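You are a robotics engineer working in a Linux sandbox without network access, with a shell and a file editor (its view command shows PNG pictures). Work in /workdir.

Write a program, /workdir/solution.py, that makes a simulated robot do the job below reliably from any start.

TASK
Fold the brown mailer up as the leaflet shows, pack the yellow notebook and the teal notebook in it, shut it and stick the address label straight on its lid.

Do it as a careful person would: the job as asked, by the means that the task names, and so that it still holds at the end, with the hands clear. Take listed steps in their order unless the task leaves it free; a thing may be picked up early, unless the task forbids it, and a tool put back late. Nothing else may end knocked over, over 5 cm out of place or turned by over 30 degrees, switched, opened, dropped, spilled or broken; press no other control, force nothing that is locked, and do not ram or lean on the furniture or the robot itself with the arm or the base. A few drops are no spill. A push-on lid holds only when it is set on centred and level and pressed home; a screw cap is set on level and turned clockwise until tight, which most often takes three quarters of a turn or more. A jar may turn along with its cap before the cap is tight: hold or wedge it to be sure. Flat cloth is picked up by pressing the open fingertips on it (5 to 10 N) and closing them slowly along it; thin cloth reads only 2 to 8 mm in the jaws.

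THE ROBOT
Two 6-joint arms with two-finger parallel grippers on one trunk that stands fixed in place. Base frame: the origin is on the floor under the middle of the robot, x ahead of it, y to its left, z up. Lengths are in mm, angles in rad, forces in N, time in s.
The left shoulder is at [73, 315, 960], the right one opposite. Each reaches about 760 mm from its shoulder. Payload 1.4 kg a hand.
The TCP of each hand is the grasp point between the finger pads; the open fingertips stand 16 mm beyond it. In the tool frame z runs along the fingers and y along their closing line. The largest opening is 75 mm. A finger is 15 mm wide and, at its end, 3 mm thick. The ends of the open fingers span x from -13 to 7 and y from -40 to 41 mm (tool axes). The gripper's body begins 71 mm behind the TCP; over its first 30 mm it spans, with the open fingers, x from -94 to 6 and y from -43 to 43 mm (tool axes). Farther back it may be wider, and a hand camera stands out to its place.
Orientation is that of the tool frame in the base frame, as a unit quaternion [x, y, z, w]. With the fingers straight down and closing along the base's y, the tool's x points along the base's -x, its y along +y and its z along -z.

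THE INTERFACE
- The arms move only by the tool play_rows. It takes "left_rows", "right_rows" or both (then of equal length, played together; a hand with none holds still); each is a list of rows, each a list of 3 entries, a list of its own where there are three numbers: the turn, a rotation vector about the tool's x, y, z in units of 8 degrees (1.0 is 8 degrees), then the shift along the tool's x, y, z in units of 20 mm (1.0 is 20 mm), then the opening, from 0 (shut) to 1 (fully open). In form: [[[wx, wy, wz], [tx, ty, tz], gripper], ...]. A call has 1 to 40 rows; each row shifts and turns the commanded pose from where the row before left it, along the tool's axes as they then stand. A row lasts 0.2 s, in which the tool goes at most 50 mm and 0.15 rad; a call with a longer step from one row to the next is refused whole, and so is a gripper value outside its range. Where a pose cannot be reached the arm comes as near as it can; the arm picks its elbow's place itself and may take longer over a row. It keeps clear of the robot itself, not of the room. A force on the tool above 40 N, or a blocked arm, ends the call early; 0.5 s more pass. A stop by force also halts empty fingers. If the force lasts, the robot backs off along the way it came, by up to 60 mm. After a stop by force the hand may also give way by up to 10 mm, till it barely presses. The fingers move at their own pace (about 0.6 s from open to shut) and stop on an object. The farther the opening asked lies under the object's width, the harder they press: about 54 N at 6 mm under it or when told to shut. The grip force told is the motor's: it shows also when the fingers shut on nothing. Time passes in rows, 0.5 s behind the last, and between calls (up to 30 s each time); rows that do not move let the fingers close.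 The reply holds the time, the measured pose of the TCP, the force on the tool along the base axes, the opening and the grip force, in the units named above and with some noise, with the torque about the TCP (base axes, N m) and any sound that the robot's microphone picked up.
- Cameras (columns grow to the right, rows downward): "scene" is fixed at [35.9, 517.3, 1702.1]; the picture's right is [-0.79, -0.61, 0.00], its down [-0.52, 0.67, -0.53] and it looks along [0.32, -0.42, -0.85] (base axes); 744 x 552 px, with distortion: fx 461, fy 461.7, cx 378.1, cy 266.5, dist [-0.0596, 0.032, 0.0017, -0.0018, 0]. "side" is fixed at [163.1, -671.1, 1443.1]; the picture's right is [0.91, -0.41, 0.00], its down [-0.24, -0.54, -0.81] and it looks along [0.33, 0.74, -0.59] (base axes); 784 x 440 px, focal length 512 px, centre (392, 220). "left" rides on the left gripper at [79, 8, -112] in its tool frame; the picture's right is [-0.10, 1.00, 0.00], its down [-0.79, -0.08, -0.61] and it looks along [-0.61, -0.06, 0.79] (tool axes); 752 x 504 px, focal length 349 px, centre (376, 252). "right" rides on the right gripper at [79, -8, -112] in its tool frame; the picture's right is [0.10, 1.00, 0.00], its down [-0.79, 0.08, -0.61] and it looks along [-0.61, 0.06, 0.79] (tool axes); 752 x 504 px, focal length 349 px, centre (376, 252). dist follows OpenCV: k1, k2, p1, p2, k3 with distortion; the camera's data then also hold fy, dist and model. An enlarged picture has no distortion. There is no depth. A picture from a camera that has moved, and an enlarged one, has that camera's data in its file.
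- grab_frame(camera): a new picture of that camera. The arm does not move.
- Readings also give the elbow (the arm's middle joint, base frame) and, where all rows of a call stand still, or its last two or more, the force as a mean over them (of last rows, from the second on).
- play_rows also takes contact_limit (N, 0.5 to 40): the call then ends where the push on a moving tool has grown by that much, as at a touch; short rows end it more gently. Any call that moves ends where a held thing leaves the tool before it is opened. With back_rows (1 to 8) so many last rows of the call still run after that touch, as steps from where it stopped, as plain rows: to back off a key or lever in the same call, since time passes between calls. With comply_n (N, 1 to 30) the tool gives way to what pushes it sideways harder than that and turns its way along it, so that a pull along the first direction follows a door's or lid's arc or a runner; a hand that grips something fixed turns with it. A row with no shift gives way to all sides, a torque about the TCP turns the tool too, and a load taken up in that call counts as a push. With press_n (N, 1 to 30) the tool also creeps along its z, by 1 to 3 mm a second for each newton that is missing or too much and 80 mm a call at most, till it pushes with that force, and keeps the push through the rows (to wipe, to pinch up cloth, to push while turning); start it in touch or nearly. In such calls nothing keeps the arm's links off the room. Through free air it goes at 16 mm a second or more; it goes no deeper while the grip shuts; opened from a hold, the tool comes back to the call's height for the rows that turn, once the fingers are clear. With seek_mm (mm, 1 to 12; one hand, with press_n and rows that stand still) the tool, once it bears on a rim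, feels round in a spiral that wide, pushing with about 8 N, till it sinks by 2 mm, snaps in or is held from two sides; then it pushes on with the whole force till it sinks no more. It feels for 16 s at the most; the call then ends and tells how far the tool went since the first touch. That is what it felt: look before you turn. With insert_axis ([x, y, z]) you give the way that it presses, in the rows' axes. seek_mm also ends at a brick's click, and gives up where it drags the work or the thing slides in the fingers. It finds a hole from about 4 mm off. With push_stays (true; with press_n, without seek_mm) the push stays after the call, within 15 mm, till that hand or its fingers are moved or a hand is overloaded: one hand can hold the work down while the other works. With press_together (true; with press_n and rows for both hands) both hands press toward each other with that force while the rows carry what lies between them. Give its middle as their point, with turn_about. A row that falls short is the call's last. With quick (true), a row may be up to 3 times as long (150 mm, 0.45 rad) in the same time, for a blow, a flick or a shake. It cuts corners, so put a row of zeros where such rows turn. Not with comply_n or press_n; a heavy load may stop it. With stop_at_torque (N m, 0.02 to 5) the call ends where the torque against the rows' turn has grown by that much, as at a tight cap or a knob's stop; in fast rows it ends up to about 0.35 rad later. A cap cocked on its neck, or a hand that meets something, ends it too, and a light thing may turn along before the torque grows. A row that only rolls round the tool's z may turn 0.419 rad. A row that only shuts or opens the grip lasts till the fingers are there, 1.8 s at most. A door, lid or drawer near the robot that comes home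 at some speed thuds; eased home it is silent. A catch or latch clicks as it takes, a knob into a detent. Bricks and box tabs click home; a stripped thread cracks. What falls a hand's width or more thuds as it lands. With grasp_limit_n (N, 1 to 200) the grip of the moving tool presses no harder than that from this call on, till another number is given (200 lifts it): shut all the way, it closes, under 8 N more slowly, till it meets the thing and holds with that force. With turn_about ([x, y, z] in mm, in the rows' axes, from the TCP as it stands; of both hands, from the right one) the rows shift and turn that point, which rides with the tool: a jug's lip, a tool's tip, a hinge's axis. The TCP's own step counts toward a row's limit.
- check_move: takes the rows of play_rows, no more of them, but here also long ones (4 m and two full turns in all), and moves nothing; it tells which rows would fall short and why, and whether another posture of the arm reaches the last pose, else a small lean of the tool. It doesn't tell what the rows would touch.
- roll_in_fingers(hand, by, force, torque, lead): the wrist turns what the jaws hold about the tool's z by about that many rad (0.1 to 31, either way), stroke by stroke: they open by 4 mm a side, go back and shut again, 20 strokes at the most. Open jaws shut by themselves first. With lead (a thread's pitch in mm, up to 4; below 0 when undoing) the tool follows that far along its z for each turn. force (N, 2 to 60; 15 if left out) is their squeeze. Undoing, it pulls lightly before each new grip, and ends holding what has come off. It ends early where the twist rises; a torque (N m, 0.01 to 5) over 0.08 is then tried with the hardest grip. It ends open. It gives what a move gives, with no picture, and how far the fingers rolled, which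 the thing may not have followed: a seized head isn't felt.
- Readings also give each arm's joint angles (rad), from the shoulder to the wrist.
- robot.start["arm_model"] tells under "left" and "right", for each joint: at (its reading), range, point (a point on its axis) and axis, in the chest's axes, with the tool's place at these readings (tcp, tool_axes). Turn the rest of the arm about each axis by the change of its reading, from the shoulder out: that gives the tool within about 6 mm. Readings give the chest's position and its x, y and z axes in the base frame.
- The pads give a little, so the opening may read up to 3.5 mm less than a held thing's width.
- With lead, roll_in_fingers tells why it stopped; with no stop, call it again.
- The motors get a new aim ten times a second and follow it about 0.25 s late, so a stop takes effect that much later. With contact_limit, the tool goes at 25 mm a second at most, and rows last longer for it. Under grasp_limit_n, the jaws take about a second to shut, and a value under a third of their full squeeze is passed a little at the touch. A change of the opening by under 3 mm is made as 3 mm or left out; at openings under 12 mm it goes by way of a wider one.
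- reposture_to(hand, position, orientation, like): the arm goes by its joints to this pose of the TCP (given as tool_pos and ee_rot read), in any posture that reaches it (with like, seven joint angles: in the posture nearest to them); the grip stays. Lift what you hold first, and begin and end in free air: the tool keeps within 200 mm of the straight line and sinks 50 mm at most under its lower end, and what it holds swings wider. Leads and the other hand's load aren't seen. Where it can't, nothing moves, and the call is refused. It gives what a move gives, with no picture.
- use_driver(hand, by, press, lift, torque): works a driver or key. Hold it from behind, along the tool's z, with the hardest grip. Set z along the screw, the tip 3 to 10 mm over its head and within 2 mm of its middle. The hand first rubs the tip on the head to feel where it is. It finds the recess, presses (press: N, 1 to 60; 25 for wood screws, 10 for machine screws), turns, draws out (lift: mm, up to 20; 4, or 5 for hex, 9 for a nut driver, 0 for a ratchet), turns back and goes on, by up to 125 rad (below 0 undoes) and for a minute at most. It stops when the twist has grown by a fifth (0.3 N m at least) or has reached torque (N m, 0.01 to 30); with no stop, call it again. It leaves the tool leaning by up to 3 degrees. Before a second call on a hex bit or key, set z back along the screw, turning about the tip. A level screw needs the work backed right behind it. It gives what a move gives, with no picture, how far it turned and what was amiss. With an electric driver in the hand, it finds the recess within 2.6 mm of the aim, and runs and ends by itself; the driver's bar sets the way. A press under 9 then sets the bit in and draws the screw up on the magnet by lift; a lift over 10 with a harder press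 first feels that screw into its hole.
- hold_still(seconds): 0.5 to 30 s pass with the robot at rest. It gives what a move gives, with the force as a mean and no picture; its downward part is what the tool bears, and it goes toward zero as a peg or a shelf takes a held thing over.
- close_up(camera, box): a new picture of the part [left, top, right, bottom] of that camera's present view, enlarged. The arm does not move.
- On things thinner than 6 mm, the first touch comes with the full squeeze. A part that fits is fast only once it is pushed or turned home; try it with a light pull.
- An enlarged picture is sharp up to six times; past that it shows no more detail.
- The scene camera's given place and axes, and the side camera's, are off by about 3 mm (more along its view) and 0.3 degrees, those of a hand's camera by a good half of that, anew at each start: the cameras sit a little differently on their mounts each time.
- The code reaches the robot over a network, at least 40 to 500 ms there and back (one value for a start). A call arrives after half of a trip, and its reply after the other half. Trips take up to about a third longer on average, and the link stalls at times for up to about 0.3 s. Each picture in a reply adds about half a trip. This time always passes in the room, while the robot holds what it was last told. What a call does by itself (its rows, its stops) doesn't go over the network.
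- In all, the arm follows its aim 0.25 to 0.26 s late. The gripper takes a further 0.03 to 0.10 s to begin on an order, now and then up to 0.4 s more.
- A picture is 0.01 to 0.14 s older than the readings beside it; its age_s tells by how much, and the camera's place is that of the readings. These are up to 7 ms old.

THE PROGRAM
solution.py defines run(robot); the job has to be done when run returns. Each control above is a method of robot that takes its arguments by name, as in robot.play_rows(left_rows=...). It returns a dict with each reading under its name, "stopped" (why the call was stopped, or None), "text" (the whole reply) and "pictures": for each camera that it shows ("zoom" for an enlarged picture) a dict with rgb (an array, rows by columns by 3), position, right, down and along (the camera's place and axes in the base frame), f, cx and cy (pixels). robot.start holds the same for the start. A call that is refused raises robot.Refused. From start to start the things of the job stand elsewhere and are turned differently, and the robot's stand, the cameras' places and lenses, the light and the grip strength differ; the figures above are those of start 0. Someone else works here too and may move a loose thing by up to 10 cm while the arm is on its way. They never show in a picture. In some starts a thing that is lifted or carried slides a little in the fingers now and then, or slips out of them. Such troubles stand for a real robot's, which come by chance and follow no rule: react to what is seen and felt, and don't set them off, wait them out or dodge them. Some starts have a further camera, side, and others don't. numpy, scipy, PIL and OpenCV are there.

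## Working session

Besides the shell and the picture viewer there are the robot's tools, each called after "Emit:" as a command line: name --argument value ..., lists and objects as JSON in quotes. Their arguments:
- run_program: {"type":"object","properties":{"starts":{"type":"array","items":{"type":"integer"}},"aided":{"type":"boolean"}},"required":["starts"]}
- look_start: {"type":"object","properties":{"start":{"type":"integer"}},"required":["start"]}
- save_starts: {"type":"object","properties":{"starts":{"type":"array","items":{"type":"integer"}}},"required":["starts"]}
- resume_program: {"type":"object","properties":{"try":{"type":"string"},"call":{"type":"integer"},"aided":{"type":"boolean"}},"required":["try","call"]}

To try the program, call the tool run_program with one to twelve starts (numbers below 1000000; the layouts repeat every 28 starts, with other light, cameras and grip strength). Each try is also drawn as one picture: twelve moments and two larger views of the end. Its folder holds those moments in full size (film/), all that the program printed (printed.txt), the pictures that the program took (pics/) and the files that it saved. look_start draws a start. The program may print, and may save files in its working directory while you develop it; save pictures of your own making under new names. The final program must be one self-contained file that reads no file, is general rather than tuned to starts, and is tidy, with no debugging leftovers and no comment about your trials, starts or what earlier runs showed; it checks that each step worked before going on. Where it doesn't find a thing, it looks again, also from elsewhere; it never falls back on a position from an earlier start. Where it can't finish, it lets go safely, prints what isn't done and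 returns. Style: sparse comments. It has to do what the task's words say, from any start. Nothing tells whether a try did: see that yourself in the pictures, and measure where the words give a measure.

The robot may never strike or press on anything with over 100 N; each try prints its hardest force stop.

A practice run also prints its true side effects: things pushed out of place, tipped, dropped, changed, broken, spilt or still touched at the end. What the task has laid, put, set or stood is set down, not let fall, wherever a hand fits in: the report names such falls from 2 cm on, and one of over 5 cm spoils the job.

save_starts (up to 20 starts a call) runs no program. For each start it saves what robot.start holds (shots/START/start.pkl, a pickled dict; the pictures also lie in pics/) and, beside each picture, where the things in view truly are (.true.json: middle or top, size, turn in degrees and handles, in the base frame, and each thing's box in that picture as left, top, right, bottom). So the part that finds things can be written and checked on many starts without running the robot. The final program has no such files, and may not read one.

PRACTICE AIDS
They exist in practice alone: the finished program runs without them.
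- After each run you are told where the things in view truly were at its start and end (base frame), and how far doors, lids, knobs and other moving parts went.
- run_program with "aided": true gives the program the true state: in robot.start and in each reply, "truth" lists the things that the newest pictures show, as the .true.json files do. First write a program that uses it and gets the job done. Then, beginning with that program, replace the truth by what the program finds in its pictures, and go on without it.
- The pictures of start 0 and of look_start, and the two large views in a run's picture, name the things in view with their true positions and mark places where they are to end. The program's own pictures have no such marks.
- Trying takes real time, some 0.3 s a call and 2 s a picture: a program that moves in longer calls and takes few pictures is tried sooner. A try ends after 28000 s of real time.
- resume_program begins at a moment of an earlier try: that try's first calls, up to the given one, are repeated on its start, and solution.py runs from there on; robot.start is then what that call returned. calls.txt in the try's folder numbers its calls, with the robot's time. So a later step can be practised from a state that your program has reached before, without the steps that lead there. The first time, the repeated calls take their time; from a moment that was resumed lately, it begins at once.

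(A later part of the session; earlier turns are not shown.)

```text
truly, at the start (base frame, mm): brown mailer middle [458.0, 233.0, 761.0], turned -157.0 degrees; yellow notebook middle [471.0, 473.0, 815.0], turned 0.0 degrees; brown mailer inside top [460.0, 230.0, 763.0], turned -157.0 degrees; teal notebook middle [500.0, 425.0, 815.0], turned 0.0 degrees; address label middle [375.0, -206.0, 835.0], turned -108.0 degrees; brown mailer right back ear middle [379.0, 107.0, 761.0], turned to 0.0 degrees (shut 90.0, open 0.0); brown mailer right inner wall middle [296.0, 164.0, 761.0], turned to 0.0 degrees (shut 90.0, open 0.0); brown mailer right lid wing middle [430.0, 32.0, 761.0], turned to 0.0 degrees (shut 90.0, open 0.0); brown mailer right wall top middle [320.0, 175.0, 761.0], turned to 0.0 degrees (shut 90.0, open 0.0); brown mailer right outer wall middle [345.0, 186.0, 761.0], turned to 0.0 degrees (shut 90.0, open 0.0); brown mailer right front ear middle [312.0, 264.0, 761.0], turned to -0.0 degrees (shut 90.0, open 0.0); brown mailer back wall middle [492.0, 153.0, 761.0], turned to -0.0 degrees (shut 90.0, open 0.0); brown mailer lid middle [525.0, 75.0, 761.0], turned to -0.0 degrees (shut 90.0, open 0.0); label feeder middle [413.0, -218.0, 797.0], turned -108.0 degrees; brown mailer tuck flap middle [557.0, 0.0, 761.0], turned to -0.0 degrees (shut 90.0, open 0.0); sample holder middle [485.0, 449.0, 776.0], turned -58.0 degrees
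truly, at the end (base frame, mm): brown mailer middle [393.0, 46.0, 761.0], turned -90.0 degrees; yellow notebook middle [407.0, 44.0, 774.0], turned 0.0 degrees; brown mailer inside top [397.0, 46.0, 763.0], turned -90.0 degrees; teal notebook middle [407.0, 47.0, 767.0], turned 0.0 degrees; address label middle [400.0, 46.0, 809.0], turned -89.0 degrees; label feeder middle [413.0, -218.0, 797.0], turned -108.0 degrees; sample holder middle [485.0, 449.0, 776.0], turned -58.0 degrees; brown mailer left wall top middle [393.0, 142.0, 810.0], turned to 82.0 degrees (shut 90.0, open 0.0); brown mailer left front ear middle [358.0, 141.0, 785.0], turned to 89.5 degrees (shut 90.0, open 0.0); brown mailer left outer wall middle [393.0, 145.0, 786.0], turned to 89.5 degrees (shut 90.0, open 0.0); brown mailer left inner wall middle [393.0, 138.0, 787.0], turned to 97.0 degrees (shut 90.0, open 0.0); brown mailer left lid wing middle [392.0, 133.0, 790.0], turned to 90.1 degrees (shut 90.0, open 0.0); brown mailer left back ear middle [428.0, 141.0, 784.0], turned to 89.6 degrees (shut 90.0, open 0.0); brown mailer right wall top middle [393.0, -49.0, 810.0], turned to 85.5 degrees (shut 90.0, open 0.0); brown mailer lid middle [394.0, 46.0, 807.0], turned to 90.8 degrees (shut 90.0, open 0.0); brown mailer front wall middle [330.0, 46.0, 785.0], turned to 89.1 degrees (shut 90.0, open 0.0)
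truly, parts that move: brown mailer right back ear turns from 90 (shut) to 0 (open) degrees: 0 at the start, -17.5 to 141.5 on the way, 89.6 at the end; brown mailer right inner wall turns from 90 (shut) to 0 (open) degrees: 0 at the start, -0.1 to 103.6 on the way, 93.6 at the end; brown mailer right lid wing turns from 90 (shut) to 0 (open) degrees: 0 at the start, 0 to 153.6 on the way, 91.2 at the end; brown mailer right wall top turns from 90 (shut) to 0 (open) degrees: 0 at the start, -0.1 to 98.1 on the way, 85.5 at the end; brown mailer right outer wall turns from 90 (shut) to 0 (open) degrees: 0 at the start, -0.1 to 90.6 on the way, 89.4 at the end; brown mailer right front ear turns from 90 (shut) to 0 (open) degrees: -0 at the start, -21.4 to 144.9 on the way, 89.5 at the end; brown mailer back wall turns from 90 (shut) to 0 (open) degrees: -0 at the start, -0 to 148.2 on the way, 91.4 at the end; brown mailer lid turns from 90 (shut) to 0 (open) degrees: -0 at the start, -2.9 to 90.8 on the way, 90.8 at the end

start 30614: the program ran to its end; ended at 1733 s after 584 calls; force stops 0; side effects: none; picture: runs/081_start30614/film.png
truly, at the start (base frame, mm): brown mailer middle [351.0, 180.0, 761.0], turned -70.0 degrees; yellow notebook middle [329.0, 475.0, 815.0], turned 180.0 degrees; brown mailer inside top [355.0, 182.0, 763.0], turned -70.0 degrees; teal notebook middle [309.0, 423.0, 815.0], turned 180.0 degrees; address label middle [291.0, -187.0, 835.0], turned -93.0 degrees; brown mailer right front ear middle [314.0, 36.0, 761.0], turned to -0.0 degrees (shut 90.0, open 0.0); brown mailer left wall top middle [299.0, 321.0, 761.0], turned to 0.0 degrees (shut 90.0, open 0.0); brown mailer left inner wall middle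 [289.0, 346.0, 761.0], turned to 0.0 degrees (shut 90.0, open 0.0); brown mailer left back ear middle [388.0, 325.0, 761.0], turned to 0.0 degrees (shut 90.0, open 0.0); brown mailer left outer wall middle [308.0, 295.0, 761.0], turned to 0.0 degrees (shut 90.0, open 0.0); sample holder middle [319.0, 449.0, 776.0], turned -112.0 degrees; brown mailer right outer wall middle [394.0, 65.0, 761.0], turned to 0.0 degrees (shut 90.0, open 0.0); brown mailer right wall top middle [403.0, 40.0, 761.0], turned to 0.0 degrees (shut 90.0, open 0.0); brown mailer front wall middle [270.0, 150.0, 761.0], turned to 0.0 degrees (shut 90.0, open 0.0); brown mailer right inner wall middle [413.0, 15.0, 761.0], turned to 0.0 degrees (shut 90.0, open 0.0); brown mailer left front ear middle [228.0, 265.0, 761.0], turned to -0.0 degrees (shut 90.0, open 0.0)
truly, at the end (base frame, mm): brown mailer middle [400.0, 63.0, 761.0], turned -90.0 degrees; brown mailer inside top [404.0, 63.0, 763.0], turned -90.0 degrees; teal notebook middle [414.0, 63.0, 767.0], turned 0.0 degrees; address label middle [401.0, 64.0, 809.0], turned -91.0 degrees; sample holder middle [317.0, 444.0, 776.0], turned -112.0 degrees; label feeder middle [332.0, -189.0, 797.0], turned -93.0 degrees; brown mailer left wall top middle [401.0, 158.0, 810.0], turned to 80.4 degrees (shut 90.0, open 0.0); brown mailer left front ear middle [366.0, 158.0, 785.0], turned to 89.5 degrees (shut 90.0, open 0.0); brown mailer left outer wall middle [401.0, 162.0, 786.0], turned to 89.5 degrees (shut 90.0, open 0.0); brown mailer left inner wall middle [401.0, 154.0, 787.0], turned to 98.6 degrees (shut 90.0, open 0.0); brown mailer left lid wing middle [399.0, 150.0, 790.0], turned to 90.9 degrees (shut 90.0, open 0.0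); brown mailer left back ear middle [436.0, 158.0, 784.0], turned to 89.6 degrees (shut 90.0, open 0.0); brown mailer lid middle [401.0, 63.0, 807.0], turned to 90.8 degrees (shut 90.0, open 0.0); brown mailer front wall middle [337.0, 64.0, 785.0], turned to 89.1 degrees (shut 90.0, open 0.0); brown mailer tuck flap middle [340.0, 63.0, 784.0], turned to 88.7 degrees (shut 90.0, open 0.0); brown mailer right wall top middle [399.0, -32.0, 810.0], turned to 81.3 degrees (shut 90.0, open 0.0)
truly, parts that move: brown mailer right front ear turns from 90 (shut) to 0 (open) degrees: -0 at the start, -14.7 to 147.9 on the way, 89.5 at the end; brown mailer left wall top turns from 90 (shut) to 0 (open) degrees: 0 at the start, -0.1 to 98.2 on the way, 80.4 at the end; brown mailer left inner wall turns from 90 (shut) to 0 (open) degrees: 0 at the start, -0.1 to 109.6 on the way, 98.6 at the end; brown mailer left back ear turns from 90 (shut) to 0 (open) degrees: 0 at the start, -23.7 to 147.9 on the way, 89.6 at the end; brown mailer left outer wall turns from 90 (shut) to 0 (open) degrees: 0 at the start, -0.1 to 90.6 on the way, 89.5 at the end; brown mailer right outer wall turns from 90 (shut) to 0 (open) degrees: 0 at the start, -0.1 to 91 on the way, 89.5 at the end; brown mailer right wall top turns from 90 (shut) to 0 (open) degrees: 0 at the start, -0.2 to 98 on the way, 81.3 at the end; brown mailer front wall turns from 90 (shut) to 0 (open) degrees: 0 at the start, 0 to 141.6 on the way, 89.1 at the end
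Trying again to stick the label on: the label is not in the fingers.

start 609973: the program ran to its end; ended at 1656 s after 549 calls; force stops 0; side effects: none; picture: runs/081_start609973/film.png
truly, at the start (base frame, mm): brown mailer middle [340.0, -13.0, 761.0], turned -104.0 degrees; yellow notebook middle [358.0, 367.0, 815.0], turned -180.0 degrees; brown mailer inside top [344.0, -14.0, 763.0], turned -104.0 degrees; teal notebook middle [385.0, 318.0, 815.0], turned -180.0 degrees; address label middle [489.0, -255.0, 835.0], turned -76.0 degrees; brown mailer right front ear middle [227.0, -110.0, 761.0], turned to 0.0 degrees (shut 90.0, open 0.0); brown mailer left inner wall middle [383.0, 159.0, 761.0], turned to 0.0 degrees (shut 90.0, open 0.0); brown mailer front wall middle [256.0, 8.0, 762.0], turned to 0.0 degrees (shut 90.0, open 0.0); brown mailer right outer wall middle [310.0, -131.0, 761.0], turned to 0.0 degrees (shut 90.0, open 0.0); brown mailer left wall top middle [377.0, 132.0, 761.0], turned to 0.0 degrees (shut 90.0, open 0.0); brown mailer left front ear middle [287.0, 127.0, 762.0], turned to -0.0 degrees (shut 90.0, open 0.0); brown mailer right wall top middle [303.0, -158.0, 761.0], turned to 0.0 degrees (shut 90.0, open 0.0); brown mailer left outer wall middle [370.0, 106.0, 762.0], turned to -0.0 degrees (shut 90.0, open 0.0); brown mailer right inner wall middle [296.0, -184.0, 761.0], turned to 0.0 degrees (shut 90.0, open 0.0); sample holder middle [371.0, 343.0, 776.0], turned -61.0 degrees; brown mailer right back ear middle [392.0, -152.0, 761.0], turned to 0.0 degrees (shut 90.0, open 0.0)
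truly, at the end (base frame, mm): brown mailer middle [404.0, -10.0, 761.0], turned -89.0 degrees; yellow notebook middle [418.0, -18.0, 774.0], turned 1.0 degrees; brown mailer inside top [408.0, -10.0, 763.0], turned -89.0 degrees; teal notebook middle [418.0, -14.0, 767.0], turned 1.0 degrees; address label middle [412.0, -11.0, 809.0], turned -88.0 degrees; sample holder middle [370.0, 344.0, 776.0], turned -61.0 degrees; label feeder middle [529.0, -245.0, 797.0], turned -76.0 degrees; brown mailer right wall top middle [406.0, -106.0, 810.0], turned to 86.2 degrees (shut 90.0, open 0.0); brown mailer right front ear middle [370.0, -106.0, 785.0], turned to 89.5 degrees (shut 90.0, open 0.0); brown mailer right outer wall middle [406.0, -109.0, 786.0], turned to 89.4 degrees (shut 90.0, open 0.0); brown mailer right inner wall middle [406.0, -102.0, 786.0], turned to 93.0 degrees (shut 90.0, open 0.0); brown mailer right lid wing middle [404.0, -97.0, 790.0], turned to 91.5 degrees (shut 90.0, open 0.0); brown mailer left wall top middle [403.0, 85.0, 810.0], turned to 84.1 degrees (shut 90.0, open 0.0); brown mailer left front ear middle [367.0, 84.0, 785.0], turned to 89.5 degrees (shut 90.0, open 0.0); brown mailer left outer wall middle [403.0, 88.0, 786.0], turned to 89.4 degrees (shut 90.0, open 0.0); brown mailer left inner wall middle [403.0, 81.0, 787.0], turned to 95.0 degrees (shut 90.0, open 0.0)
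truly, parts that move: brown mailer right front ear turns from 90 (shut) to 0 (open) degrees: 0 at the start, -27.4 to 148.6 on the way, 89.5 at the end; brown mailer left inner wall turns from 90 (shut) to 0 (open) degrees: 0 at the start, 0 to 110.2 on the way, 95 at the end; brown mailer front wall turns from 90 (shut) to 0 (open) degrees: 0 at the start, 0 to 145.9 on the way, 89.1 at the end; brown mailer right outer wall turns from 90 (shut) to 0 (open) degrees: 0 at the start, -0.1 to 90.6 on the way, 89.4 at the end; brown mailer left wall top turns from 90 (shut) to 0 (open) degrees: 0 at the start, 0 to 98.7 on the way, 84.1 at the end; brown mailer left front ear turns from 90 (shut) to 0 (open) degrees: -0 at the start, -27.4 to 149.4 on the way, 89.5 at the end; brown mailer right wall top turns from 90 (shut) to 0 (open) degrees: 0 at the start, 0 to 98.4 on the way, 86.2 at the end; brown mailer left outer wall turns from 90 (shut) to 0 (open) degrees: -0 at the start, -0.1 to 90.6 on the way, 89.4 at the end

start 557731: the program ran to its end; ended at 183 s after 79 calls; force stops 0; side effects: none; picture: runs/081_start557731/film.png
truly, at the start (base frame, mm): brown mailer middle [442.0, -94.0, 761.0], turned 66.0 degrees; yellow notebook middle [582.0, 235.0, 815.0], turned 180.0 degrees; brown mailer inside top [439.0, -92.0, 763.0], turned 66.0 degrees; teal notebook middle [589.0, 180.0, 815.0], turned 180.0 degrees; address label middle [461.0, -432.0, 835.0], turned -128.0 degrees; brown mailer right lid wing middle [325.0, 71.0, 761.0], turned to 0.0 degrees (shut 90.0, open 0.0); brown mailer right back ear middle [413.0, 52.0, 761.0], turned to 0.0 degrees (shut 90.0, open 0.0); brown mailer lid middle [285.0, -25.0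, 761.0], turned to -0.0 degrees (shut 90.0, open 0.0); brown mailer tuck flap middle [211.0, 8.0, 761.0], turned to -0.0 degrees (shut 90.0, open 0.0); brown mailer left back ear middle [315.0, -172.0, 761.0], turned to 0.0 degrees (shut 90.0, open 0.0); brown mailer left lid wing middle [241.0, -120.0, 761.0], turned to 0.0 degrees (shut 90.0, open 0.0); brown mailer back wall middle [363.0, -59.0, 761.0], turned to -0.0 degrees (shut 90.0, open 0.0); brown mailer left wall top middle [382.0, -231.0, 761.0], turned to 0.0 degrees (shut 90.0, open 0.0); brown mailer left outer wall middle [393.0, -206.0, 761.0], turned to 0.0 degrees (shut 90.0, open 0.0); brown mailer left inner wall middle [371.0, -256.0, 761.0], turned to 0.0 degrees (shut 90.0, open 0.0); brown mailer right outer wall middle [491.0, 18.0, 761.0], turned to 0.0 degrees (shut 90.0, open 0.0)
truly, at the end (base frame, mm): brown mailer middle [442.0, -94.0, 761.0], turned 66.0 degrees; yellow notebook middle [582.0, 235.0, 815.0], turned 180.0 degrees; brown mailer inside top [439.0, -92.0, 763.0], turned 66.0 degrees; teal notebook middle [589.0, 180.0, 815.0], turned 180.0 degrees; address label middle [461.0, -432.0, 835.0], turned -128.0 degrees; brown mailer left inner wall middle [371.0, -256.0, 761.0], turned to 0.0 degrees (shut 90.0, open 0.0); brown mailer left wall top middle [382.0, -231.0, 761.0], turned to 0.0 degrees (shut 90.0, open 0.0); label feeder middle [493.0, -457.0, 797.0], turned -128.0 degrees; brown mailer left outer wall middle [393.0, -206.0, 761.0], turned to 0.0 degrees (shut 90.0, open 0.0); brown mailer left back ear middle [315.0, -172.0, 761.0], turned to 0.0 degrees (shut 90.0, open 0.0); brown mailer left front ear middle [471.0, -240.0, 761.0], turned to -0.0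 degrees (shut 90.0, open 0.0); brown mailer left lid wing middle [241.0, -120.0, 761.0], turned to 0.0 degrees (shut 90.0, open 0.0); brown mailer right lid wing middle [325.0, 71.0, 761.0], turned to 0.0 degrees (shut 90.0, open 0.0); brown mailer back wall middle [363.0, -59.0, 761.0], turned to -0.0 degrees (shut 90.0, open 0.0); brown mailer front wall middle [521.0, -129.0, 761.0], turned to 0.0 degrees (shut 90.0, open 0.0); sample holder middle [585.0, 207.0, 776.0], turned -83.0 degrees
truly, parts that move: brown mailer right lid wing turns from 90 (shut) to 0 (open) degrees: 0 at the start, 0 to 0 on the way, 0 at the end; brown mailer right back ear turns from 90 (shut) to 0 (open) degrees: 0 at the start, 0 to 0 on the way, 0 at the end; brown mailer lid turns from 90 (shut) to 0 (open) degrees: -0 at the start, -0 to -0 on the way, -0 at the end; brown mailer tuck flap turns from 90 (shut) to 0 (open) degrees: -0 at the start, -0 to -0 on the way, -0 at the end; brown mailer left back ear turns from 90 (shut) to 0 (open) degrees: 0 at the start, 0 to 0 on the way, 0 at the end; brown mailer left lid wing turns from 90 (shut) to 0 (open) degrees: 0 at the start, 0 to 0 on the way, 0 at the end; brown mailer back wall turns from 90 (shut) to 0 (open) degrees: -0 at the start, -0 to -0 on the way, -0 at the end; brown mailer left wall top turns from 90 (shut) to 0 (open) degrees: 0 at the start, 0 to 0 on the way, 0 at the end
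Trying again to find the things: the flat mailer is not in sight.
Trying again to find the things: the flat mailer is not in sight.
Trying again to find the things: the flat mailer is not in sight.
Trying again to find the things: the flat mailer is not in sight.
Trying again to find the things: the flat mailer is not in sight.
Stopped: could not find the things. Not done: find the things, lift the front wall, fold the back wall, fold the front wall, lift a side flap, fold a side wall, pack the teal notebook, lay the teal notebook flat, pack the yellow notebook, lay the yellow notebook flat, fold a wing of the lid, bend the tuck flap, shut the lid, stick the label on, smooth the label down.
```

```bash
cd /workdir
cat /tmp/mont.py; ls runs/081_start557731 runs/081_start557731/pics | head -70; ls runs/081_start30614/film; grep -n "def calibrate" -B2 -A62 sight.py
```

```text
import sys, glob
from PIL import Image, ImageDraw
order=[82168, 957869, 224274, 941411, 368896, 724945, 639857, 973878, 533777, 274866, 481880, 200387]
ims=[]
for s in order:
    f=sorted(glob.glob(f'runs/078_start{s}/film/*.png'))[-1]
    im=Image.open(f).convert('RGB'); print(s,f,im.size)
    ims.append((s,im))
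w,h=640,480
for k in range(2):
    M=Image.new('RGB',(w*3,h*2))
    for i,(s,im) in enumerate(ims[6*k:6*k+6]):
        im=im.resize((w,h)); ImageDraw.Draw(im).text((5,5),str(s),fill=(255,0,0))
        M.paste(im,(w*(i%3),h*(i//3)))
    M.save(f'/tmp/m78_{k}.png')
runs/081_start557731:
calls.txt
film
film.png
pics
printed.txt
solution.py

runs/081_start557731/pics:
000_left.json
000_left.png
000_right.json
000_right.png
000_scene.json
000_scene.png
000_side.json
000_side.png
004_scene.json
004_scene.png
005_right.json
005_right.png
006_left.json
006_left.png
007_side.json
007_side.png
010_right.json
010_right.png
015_left.json
015_left.png
019_right.json
019_right.png
024_scene.json
024_scene.png
025_right.json
025_right.png
026_left.json
026_left.png
027_side.json
027_side.png
030_right.json
030_right.png
034_left.json
034_left.png
039_right.json
039_right.png
044_scene.json
044_scene.png
045_right.json
045_right.png
046_left.json
046_left.png
047_side.json
047_side.png
050_right.json
050_right.png
054_left.json
054_left.png
058_right.json
058_right.png
063_scene.json
063_scene.png
064_right.json
064_right.png
065_left.json
065_left.png
066_side.json
066_side.png
069_right.json
069_right.png
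073_left.json
00_0s.png
01_52s.png
02_102s.png
03_163s.png
04_246s.png
05_387s.png
06_562s.png
07_820s.png
08_973s.png
09_1207s.png
10_1421s.png
11_1733s.png
175-        raise Stuck('the flat mailer is not in sight')
176-
177:    def calibrate(self):
178-        """Returns the blank's pose and the views taken."""
179-        rig, B = self.rig, self.find_blank()
180-        middle, views, matches = apply(B, [0, 50, 0]), [], []
181-        for h in HANDS:
182-            mine = []
183-            for T in self.tour(h, middle, 9):
184-                for c in self.offsets:
185-                    shown = self.preview(c).share(apply(B, FLAT))
186-                    if shown > max([0.4] + [v.shown + 0.2 for v in views if v.camera == c]):
187-                        views.append(self.shoot(c, middle, 310))
188-                        views[-1].shown = shown
189-                        matches.append((views[-1], align(views[-1], B, (24, 16, 10, 6, 4, 3))))
190-                        print('cal', c, round(shown, 2), matches[-1][1] and len(matches[-1][1][0]))  #DEV
191-                rig.travel(h, T, 0, rest=3)
192-                views.append(self.shoot(h))
193-                match = align(views[-1], B, (40, 30, 20, 12, 8, 5, 3, 2)[2 * (len(mine) > 2):])
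194-                if match:
195-                    mine.append((views[-1], match))
196-                    self.fit_arm(h, B, mine)
197-            print('cal', h, [len(m[1][0]) for m in mine])  #DEV
198-            if len(mine) < 5:
199-                raise Stuck(f'the {h} camera does not show the mailer well enough')
200-            matches += mine
201-            rig.park(h)
202-        matches = [m for m in matches if m[1]]
203-        self.offsets = {c: T for c, T in self.offsets.items() if any(v.camera == c for v, _ in matches)}
204-        views = [v for v in views if v.camera in (*HANDS, *self.offsets)]
205-        for _ in range(2):
206-            B = self.fit_all(B, matches)
207-            for view in views:
208-                self.place(view)
209-            misses = np.array([np.median(np.abs(((v.project(apply(B, P)) - seen) * n).sum(1))) for v, (P, seen, n) in matches if len(P)])
210-            matches = [(v, match_outline(v, B, v.T, 3)) for v in views]
211-        print('cal', B[:2, 3], np.degrees(yaw_of(B)), np.round(misses, 2).tolist())  #DEV
212-        if np.mean(misses > 1.2) > 0.2:
213-            raise Stuck('the pictures of the mailer do not agree')
214-        return B, views
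```

View /workdir/runs/081_start557731/film.png

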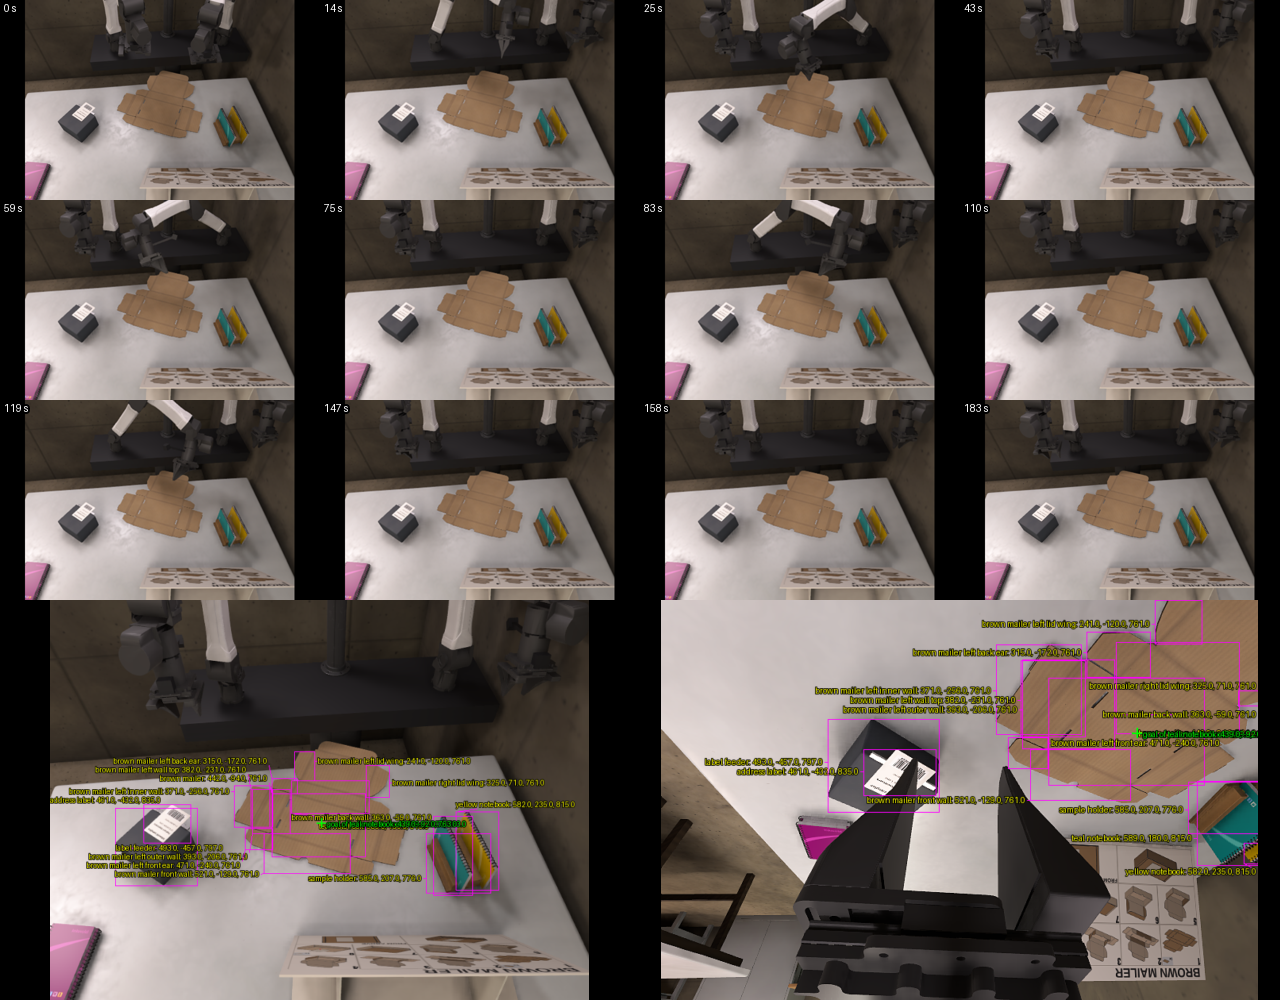

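```bash
cd /workdir && sed -n 1,176p sight.py; cat vis.py; cat runs/081_start557731/pics/004_scene.json
```

```text
def across(view, P, along, out, T=None):
    """Picture positions of edge points, with the edges' normals there that point to the side of out."""
    uv = view.project(P, T)
    t = view.project(P + along, T) - uv
    n = np.c_[t[:, 1], -t[:, 0]] / np.maximum(np.linalg.norm(t, axis=1, keepdims=True), 1e-6)
    return uv, n * np.where(((view.project(P + out, T) - uv) * n).sum(1, keepdims=True) < 0, -1, 1)


def match_outline(view, B, T, reach):
    """The flat blank's outline in a view: model points, where they show, and the normals."""
    out = FLAT_OUT @ B[:3, :3].T
    uv, n = across(view, apply(B, FLAT), np.cross(Z, out), out, T)
    shift, ok = find_edges(view, view.warm, uv, n, reach, 5 if view.f[0] < 600 else 3)
    ok &= view.inside(uv, 3)
    return FLAT[ok], (uv + shift[:, None] * n)[ok], n[ok]


def align(view, B, reaches):
    """Matches the outline while the camera is let go where the picture says."""
    T = view.T
    for reach in reaches:
        P, seen, n = match = match_outline(view, B, T, reach)
        if len(P) < 30:
            return None
        miss = lambda d: ((view.project(apply(B, P), nudge(T, d)) - seen) * n).sum(1)
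        d, _ = solve(miss, np.zeros(6), [1e-4] * 3 + [0.05] * 3, (np.zeros(6), [0.03] * 3 + [6] * 3), max(reach / 2, 1))
        good = (np.abs(miss(d)) < 1.2).sum()
        T = nudge(T, d)
    return match if good > max(60, 0.7 * len(P)) else None


class Eyes:
    """Takes pictures with true camera poses, and learns those poses from the flat blank."""

    def __init__(self, rig):
        self.rig, self.robot = rig, rig.robot
        self.whole = {c: View(p) for c, p in rig.robot.start['pictures'].items()}
        self.offsets = {c: np.eye(4) for c in self.whole if c not in HANDS}

    def shoot(self, camera, around=None, size=260.0):
        """A new view; of a fixed camera enlarged about a point, if one is given."""
        whole = self.whole[camera]
        if around is not None and camera not in HANDS:
            T = self.offsets[camera] @ whole.T
            half = np.minimum(max(size * whole.f[0] / np.linalg.norm(around - T[:3, 3]), 60) * np.array([1, 0.8]), [whole.w / 2, whole.h / 2])
            uv = np.clip(whole.project(around, T), half, [whole.w, whole.h] - half)
            box = [int(v) for v in np.r_[uv - half, uv + half]]
            view = View(self.robot.close_up(camera=camera, box=box)['pictures']['zoom'], whole.gain)
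        else:
            view = View(self.robot.grab_frame(camera=camera)['pictures'][camera])
        return self.mount(view, camera)

    def preview(self, camera, q=None):
        """A view without its picture: where the camera would be and what the robot would hide."""
        return self.mount(copy.copy(self.whole[camera]), camera, q)

    def mount(self, view, camera, q=None):
        rig = self.rig
        view.camera, view.told = camera, view.T
        if camera in HANDS:
            view.q = rig[camera].loaded() if q is None else q + rig[camera].sag(q)
        self.place(view)
        own = [] if camera not in HANDS else rig.body(camera, q, rig[camera].width / 75 if q is None else 0)
        view.hide(own[:9] + own[20:] + [part for h in HANDS if h != camera for part in rig.body(h, opening=rig[h].width / 75)])
        return view

    def place(self, view):
        view.T = self.rig[view.camera].camera(view.q) if view.camera in HANDS else self.offsets[view.camera] @ view.told

    def look_pose(self, hand, target, direction, distance, turn):
        """The tool pose from which the free part of the hand's picture shows the target."""
        R = aim(direction, [np.cos(turn), np.sin(turn), 0]) @ rot(Y * 0.33)
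        return pose(R, target - unit(direction) * distance - R @ self.rig[hand].mount[:3, 3])

    def outlooks(self, hand, target, count, distances, slant=0.9):
        """Free poses, with their joint angles, from which the hand's camera shows a target."""
        rig, arm, found = self.rig, self.rig[hand], []
        around = rig.around(hand)
        for _ in range(60 * count):
            way = np.r_[RANDOM.uniform(-slant, slant, 2), -1]
            T = self.look_pose(hand, target + RANDOM.uniform(-30, 30, 3) * [1, 1, 0], way, RANDOM.uniform(*distances), RANDOM.uniform(0, 2 * np.pi))
            in_reach = T[0, 3] < 570 and abs(T[1, 3]) < 470 and arm.slack(T) > 0.15
            if in_reach and rig.room(hand, arm.joints_for(T), 0, around) >= 25:
                found.append((arm.joints_for(T), T))
                if len(found) == count:
                    break
        return found

    def peek(self, hands, target, worth, views=(), distances=(220, 380)):
        """Takes a picture from where it is worth the most, and not from the direction of the views; worth judges a preview."""
        rig, options = self.rig, []
        for h in hands:
            for q, T in [(None, None)] + self.outlooks(h, target, 50 // len(hands), distances, 1.2):
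                view = self.preview(h, q)
                known = max([0.8] + [unit(view.T[:3, 3] - target) @ unit(v.T[:3, 3] - target) for v in views])
                options.append((worth(view) - 8 * known - (0 if q is None else 0.15 + 0.05 * np.abs(q - rig[h].q).sum()), h, T))
        for _, hand, T in sorted(options, key=lambda option: -option[0]):
            if T is None:
                break
            with contextlib.suppress(Stuck):
                rig.travel(hand, T, 0, rest=3)
                break
        return self.shoot(hand)

    def regard(self, hand, T, marks, views=(), normal=Z, square=0.85):
        """A picture of marks at a pose; square is the cosine to their normal that is enough."""
        P = apply(T, np.vstack([P for *_, P in marks]))
        P = np.r_[P, P + 0.3 * (P - P.mean(0))]

        def worth(view):
            way = view.T[:3, 3] - P.mean(0)
            return view.share(P) * (6 - 5 * max(square - abs(unit(way) @ T[:3, :3] @ normal), 0) - np.linalg.norm(way) / 300)

        return self.peek([hand], P.mean(0), worth, views, (190, 380))

    def scan(self, hand, views=()):
        """A picture of the hand's half of the table."""
        P = plane(TABLE + 60, (280, 660), (-180, 181), 45).reshape(-1, 3) + 320 * self.rig[hand].s * Y
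        return self.peek([hand], P.mean(0), lambda view: 6 * view.share(P), views, (340, 480))

    def tour(self, hand, target, count):
        """Poses that show the target from postures as different as can be."""
        found, chosen = self.outlooks(hand, target, 70, (270, 400)), [(self.rig[hand].q, None)]
        for _ in range(min(count, len(found))):
            chosen.append(max(found, key=lambda f: min(np.linalg.norm((f[0] - c[0]) * [2, 2, 2, 1, 1, 0.7]) for c in chosen)))
        order, left = chosen[:1], chosen[1:]
        while left:
            order.append(left.pop(int(np.argmin([np.abs(c[0] - order[-1][0]).sum() for c in left]))))
        return [T for _, T in order[1:]]

    def fit_arm(self, hand, B, matches):
        arm = self.rig[hand]
        miss = lambda e: np.concatenate([((v.project(apply(B, P), arm.camera(v.q, e)) - seen) * n).sum(1) for v, (P, seen, n) in matches])
        for scale in (30, 6, 2):
            arm.errors, _ = solve(miss, arm.errors, arm.SIGMA * 1e-3, (np.zeros(18), arm.SIGMA), scale)

    def fit_all(self, B, matches):
        """Both arms' errors, the fixed cameras and the blank's pose together."""
        rig, cameras = self.rig, list(self.offsets)

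        def unpack(x):
            moves = {c: nudge(self.whole[c].T, x[39 + 6 * i:45 + 6 * i]) @ inv(self.whole[c].T) for i, c in enumerate(cameras)}
            return flat_pose(*x[36:39]), dict(zip(HANDS, (x[:18], x[18:36]))), moves

        def miss(x):
            B, errors, moves = unpack(x)
            at = lambda v: rig[v.camera].camera(v.q, errors[v.camera]) if v.camera in HANDS else moves[v.camera] @ v.told
            return np.concatenate([((v.project(apply(B, P), at(v)) - seen) * n).sum(1) for v, (P, seen, n) in matches])

        sigma = np.r_[Arm.SIGMA, Arm.SIGMA, 100, 100, 1, ([0.006] * 3 + [3, 3, 6]) * len(cameras)]
        mean = np.r_[np.zeros(36), B[:2, 3], yaw_of(B), np.zeros(6 * len(cameras))]
        x = np.r_[rig['left'].errors, rig['right'].errors, mean[36:]]
        for scale in (12, 3):
            x, _ = solve(miss, x, sigma * 1e-3, (mean, sigma), scale)
        B, errors, self.offsets = unpack(x)
        for h in HANDS:
            rig[h].errors, rig[h].goal = errors[h], None
        return B

    def find_blank(self):
        """The flat blank's rough pose, and the views that showed it."""
        self.rig.clear()
        views = [self.shoot(c) for c in self.whole]
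        for k in range(4):
            for T in self.tour(HANDS[k % 2], np.array([440, 0, TABLE]), min(k, 1)):
                self.rig.travel(HANDS[k % 2], T, 0, rest=3)
                views.append(self.shoot(HANDS[k % 2]))
                self.rig.park(HANDS[k % 2])
            score, B = locate(views, mailer_marks({}), np.arange(0, 360, 4), (450, 50), (250, 400))
            print('blank', score, B[:2, 3])  #DEV
            if score > 0.9:
                return B
        raise Stuck('the flat mailer is not in sight')



def camera_pose(pic):
    U, _, V = np.linalg.svd(np.column_stack([pic['right'], pic['down'], pic['along']]))
    return pose(U @ V, pic['position'])


class View:
    """One picture with its camera; T is the camera's pose (right, down, along)."""

    def __init__(self, pic, gain=None):
        self.rgb = np.asarray(pic['rgb'], np.uint8)
        self.T = camera_pose(pic)
        self.f = np.array([pic['f'], pic.get('fy') or pic['f']])
        self.c = np.array([pic['cx'], pic['cy']]) - 0.5
        self.dist = pic.get('dist')
        self.h, self.w = self.rgb.shape[:2]
        self.gain = self.balance() if gain is None else gain
        r, _, b = self.colours()
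        self.warm, self.maps = r - b, {}

    def colours(self):
        return cv2.GaussianBlur(self.rgb * self.gain.astype(np.float32), (0, 0), 0.7).transpose(2, 0, 1)

    def brightness(self):
        if 'grey' not in self.maps:
            self.maps['grey'] = self.rgb @ np.float32([0.4, 0.5, 0.1])
        return self.maps['grey']

    def balance(self):
        px = self.rgb[::4, ::4].reshape(-1, 3).astype(float)
        hi, lo = px.max(1), px.min(1)
        grey = px[(hi - lo < 0.24 * hi) & (hi > 70) & (hi < 250)]
        if len(grey) < 200:
            return np.ones(3)
        grey = grey[grey[:, 1] >= np.percentile(grey[:, 1], 40)]
        return np.median(grey[:, 1:2] / grey, axis=0)

    def hide(self, parts):
        self.hidden = self.cover(parts, 4)

    def clear(self, uv):
        """Whether points of the picture show the room, and not the robot."""
        ij = np.clip(uv, 0, [self.w - 1, self.h - 1]).astype(int)
        return self.inside(uv) & (self.hidden[ij[..., 1], ij[..., 0]] == 0)

    def share(self, P):
        """How many of the points are in sight, as a share."""
        uv = self.project(P)
        return np.mean(self.inside(uv, 6) & self.clear(uv) & ((P - self.T[:3, 3]) @ self.T[:3, 2] > 60))

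    def shows(self, colour):
        """Per pixel, from 1 where the colour shows to -1 where it doesn't; 0 behind the robot."""
        if colour not in self.maps:
            r, g, b = self.colours()
            if colour == 'card':
                seen = 2.0 * ((r - b > 0.24 * r) & (r - b < 0.66 * r) & (g > 0.62 * r) & (g < 0.9 * r) & (r > 40)) - 1
            elif colour == 'teal':
                seen = ((np.minimum(g, 1.6 * b) - r) / (g + 15) - 0.15) / 0.1
            elif colour == 'yellow':
                seen = np.minimum((g - b) / (g + 15) - 0.39, 2 * (g / (r + 5) - 0.66)) / 0.07
            elif colour == 'white':
                seen = (b / (r + 5) - 0.76) / 0.18
            else:
                seen = (b / np.percentile(b[::4, ::4], 90) - 0.6) / 0.35
            self.maps[colour] = np.where(self.hidden > 0, 0, np.clip(seen, -1, 1)).astype(np.float32)
        return self.maps[colour]

    def cover(self, parts, pad):
        """Where the solids show in the picture."""
        mask = np.zeros((self.h, self.w), np.uint8)
        for solid, T in parts:
            C = apply(inv(self.T) @ T, solid.points)
            C = C[C[:, 2] > 25]
            if len(C) > 2:
                cv2.fillConvexPoly(mask, cv2.convexHull(np.int32(C[:, :2] / C[:, 2:] * self.f + self.c)), 1)
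        return cv2.dilate(mask, np.ones((2 * pad + 1, 2 * pad + 1)))

    def project(self, P, T=None):
        T = self.T if T is None else T
        C = (np.asarray(P, float) - T[:3, 3]) @ T[:3, :3]
        xy = C[..., :2] / np.maximum(C[..., 2:], 1)
        if self.dist is not None:
            k1, k2, p1, p2, k3 = self.dist
            x, y = xy[..., 0], xy[..., 1]
            r2 = x * x + y * y
            g = 1 + k1 * r2 + k2 * r2 ** 2 + k3 * r2 ** 3
            xy = np.stack([x * g + 2 * p1 * x * y + p2 * (r2 + 2 * x * x), y * g + p1 * (r2 + 2 * y * y) + 2 * p2 * x * y], -1)
        return xy * self.f + self.c

    def inside(self, uv, pad=0):
        return (uv[..., 0] >= pad) & (uv[..., 0] < self.w - 1 - pad) & (uv[..., 1] >= pad) & (uv[..., 1] < self.h - 1 - pad)


def sample(image, uv, border=0):
    uv = np.clip(uv, -1e4, 1e4).astype(np.float32)
    flat = uv.reshape(-1, uv.shape[-2], 2) if uv.ndim > 2 else uv[None]
    out = cv2.remap(np.asarray(image, np.float32), flat[..., 0], flat[..., 1], cv2.INTER_LINEAR, borderValue=(border,) * 4)
    return out.reshape(uv.shape[:-1] + image.shape[2:])


def nudge(T, d):
    """T turned by d[:3] (rad) and shifted by d[3:] (mm), both in its own axes."""
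    return T @ pose(rot(d[:3]), d[3:])


def solve(residual, x, steps, prior=None, scale=1.0, rounds=3):
    """Robust Gauss-Newton; prior is (mean, sigma). Returns the estimate and its information matrix."""
    x = np.array(x, float)
    mean, sigma = prior if prior is not None else (x.copy(), np.asarray(steps) * 1e4)
    for _ in range(rounds):
        r = residual(x)
        J = np.column_stack([(residual(x + e * s) - r) / s for e, s in zip(np.eye(len(x)), steps)])
        w = 1 / (1 + (r / scale) ** 2) ** 2 / scale ** 2
        H = J.T @ (J * w[:, None]) + np.diag(1 / np.asarray(sigma) ** 2)
        x -= np.linalg.solve(H, J.T @ (w * r) + (x - mean) / np.asarray(sigma) ** 2)
    return x, H


def _cut_edges(step=4.0):
    """Points on the cut edges of each panel, with the outward direction there."""
    out = {}
    for name, (_, _, _, poly) in PANELS.items():
        pts, nrm = [], []
        for a, b in zip(poly, np.roll(poly, -1, 0)):
            L = np.linalg.norm(b - a)
            n = np.cross((b - a) / L, Z)
            k = max(1, int(L / step))
            for p in a + (b - a) * (np.arange(k)[:, None] + 0.5) / k:
                probe = tuple((p + 0.6 * n)[:2])
                if all(cv2.pointPolygonTest(o[3][:, :2].astype(np.float32), probe, False) < 0 for o in PANELS.values()):
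                    pts.append(p)
                    nrm.append(n)
        out[name] = (np.reshape(pts, (-1, 3)), np.reshape(nrm, (-1, 3)))
    return out


CUT = _cut_edges()


def _flat_outline():
    P = np.vstack([c[0] for c in CUT.values()])
    N = np.vstack([c[1] for c in CUT.values()])
    ax, ay = np.abs(P[:, 0]), np.abs(P[:, 1])
    keep = ~((ax < 150) & (ay > 61) & (ay < 67)) & ~((ax > 198) & (np.abs(ay - 33) < 14))
    return P[keep] + 1.5 * Z, N[keep]


FLAT, FLAT_OUT = _flat_outline()


def find_edges(view, signal, uv, normal, reach, least):
    """Offsets along the normals (px) of the steepest fall of signal, and whether there is one."""
    t = np.arange(-reach - 1, reach + 1.1, 0.5 if reach < 8 else 1.0)
    line = uv[:, None] + t[None, :, None] * normal[:, None]
    v = sample(signal, line)
    fall = (v[:, :-2] - v[:, 2:]) / (t[2] - t[0])
    fall[~view.clear(line[:, 1:-1])] = 0
    i = np.argmax(fall * (1 - 0.5 * (t[1:-1] / (reach + 1)) ** 2), 1).clip(1, fall.shape[1] - 2)
    k = np.arange(len(uv))
    a, b, c = fall[k, i - 1], fall[k, i], fall[k, i + 1]
    shift = np.clip((a - c) / np.minimum(a - 2 * b + c, -1e-6) / 2, -1, 1)
    return t[1:-1][i] + shift * (t[1] - t[0]), (b > least) & (a != 0) & (c != 0)
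{"position": [1033.4, -143.5, 1611.9], "right": [0.0964, 0.9953, 0.0], "down": [0.7723, -0.0748, -0.6309], "along": [-0.628, 0.0608, -0.7759], "f": 589.7, "cx": 378.1, "cy": 266.5, "fy": 590.7, "dist": [-0.0596, 0.032, 0.0017, -0.0018, 0], "model": "radial", "age_s": 0.039}
```

```bash
cd /workdir && cat /tmp/mont2.py; python /tmp/mont2.py /tmp/a.png 3 runs/081_start557731/pics/{004_scene,005_right,006_left,007_side,010_right,015_left}.png
```

```text
import sys
from PIL import Image, ImageDraw
out=sys.argv[1]; cols=int(sys.argv[2]); fs=sys.argv[3:]
w,h=640,430
rows=-(-len(fs)//cols)
M=Image.new('RGB',(w*cols,h*rows))
for i,f in enumerate(fs):
    im=Image.open(f).convert('RGB'); im.thumbnail((w,h)); ImageDraw.Draw(im).text((5,5),f[5:],fill=(255,0,0))
    M.paste(im,(w*(i%cols),h*(i//cols)))
M.save(out)
```

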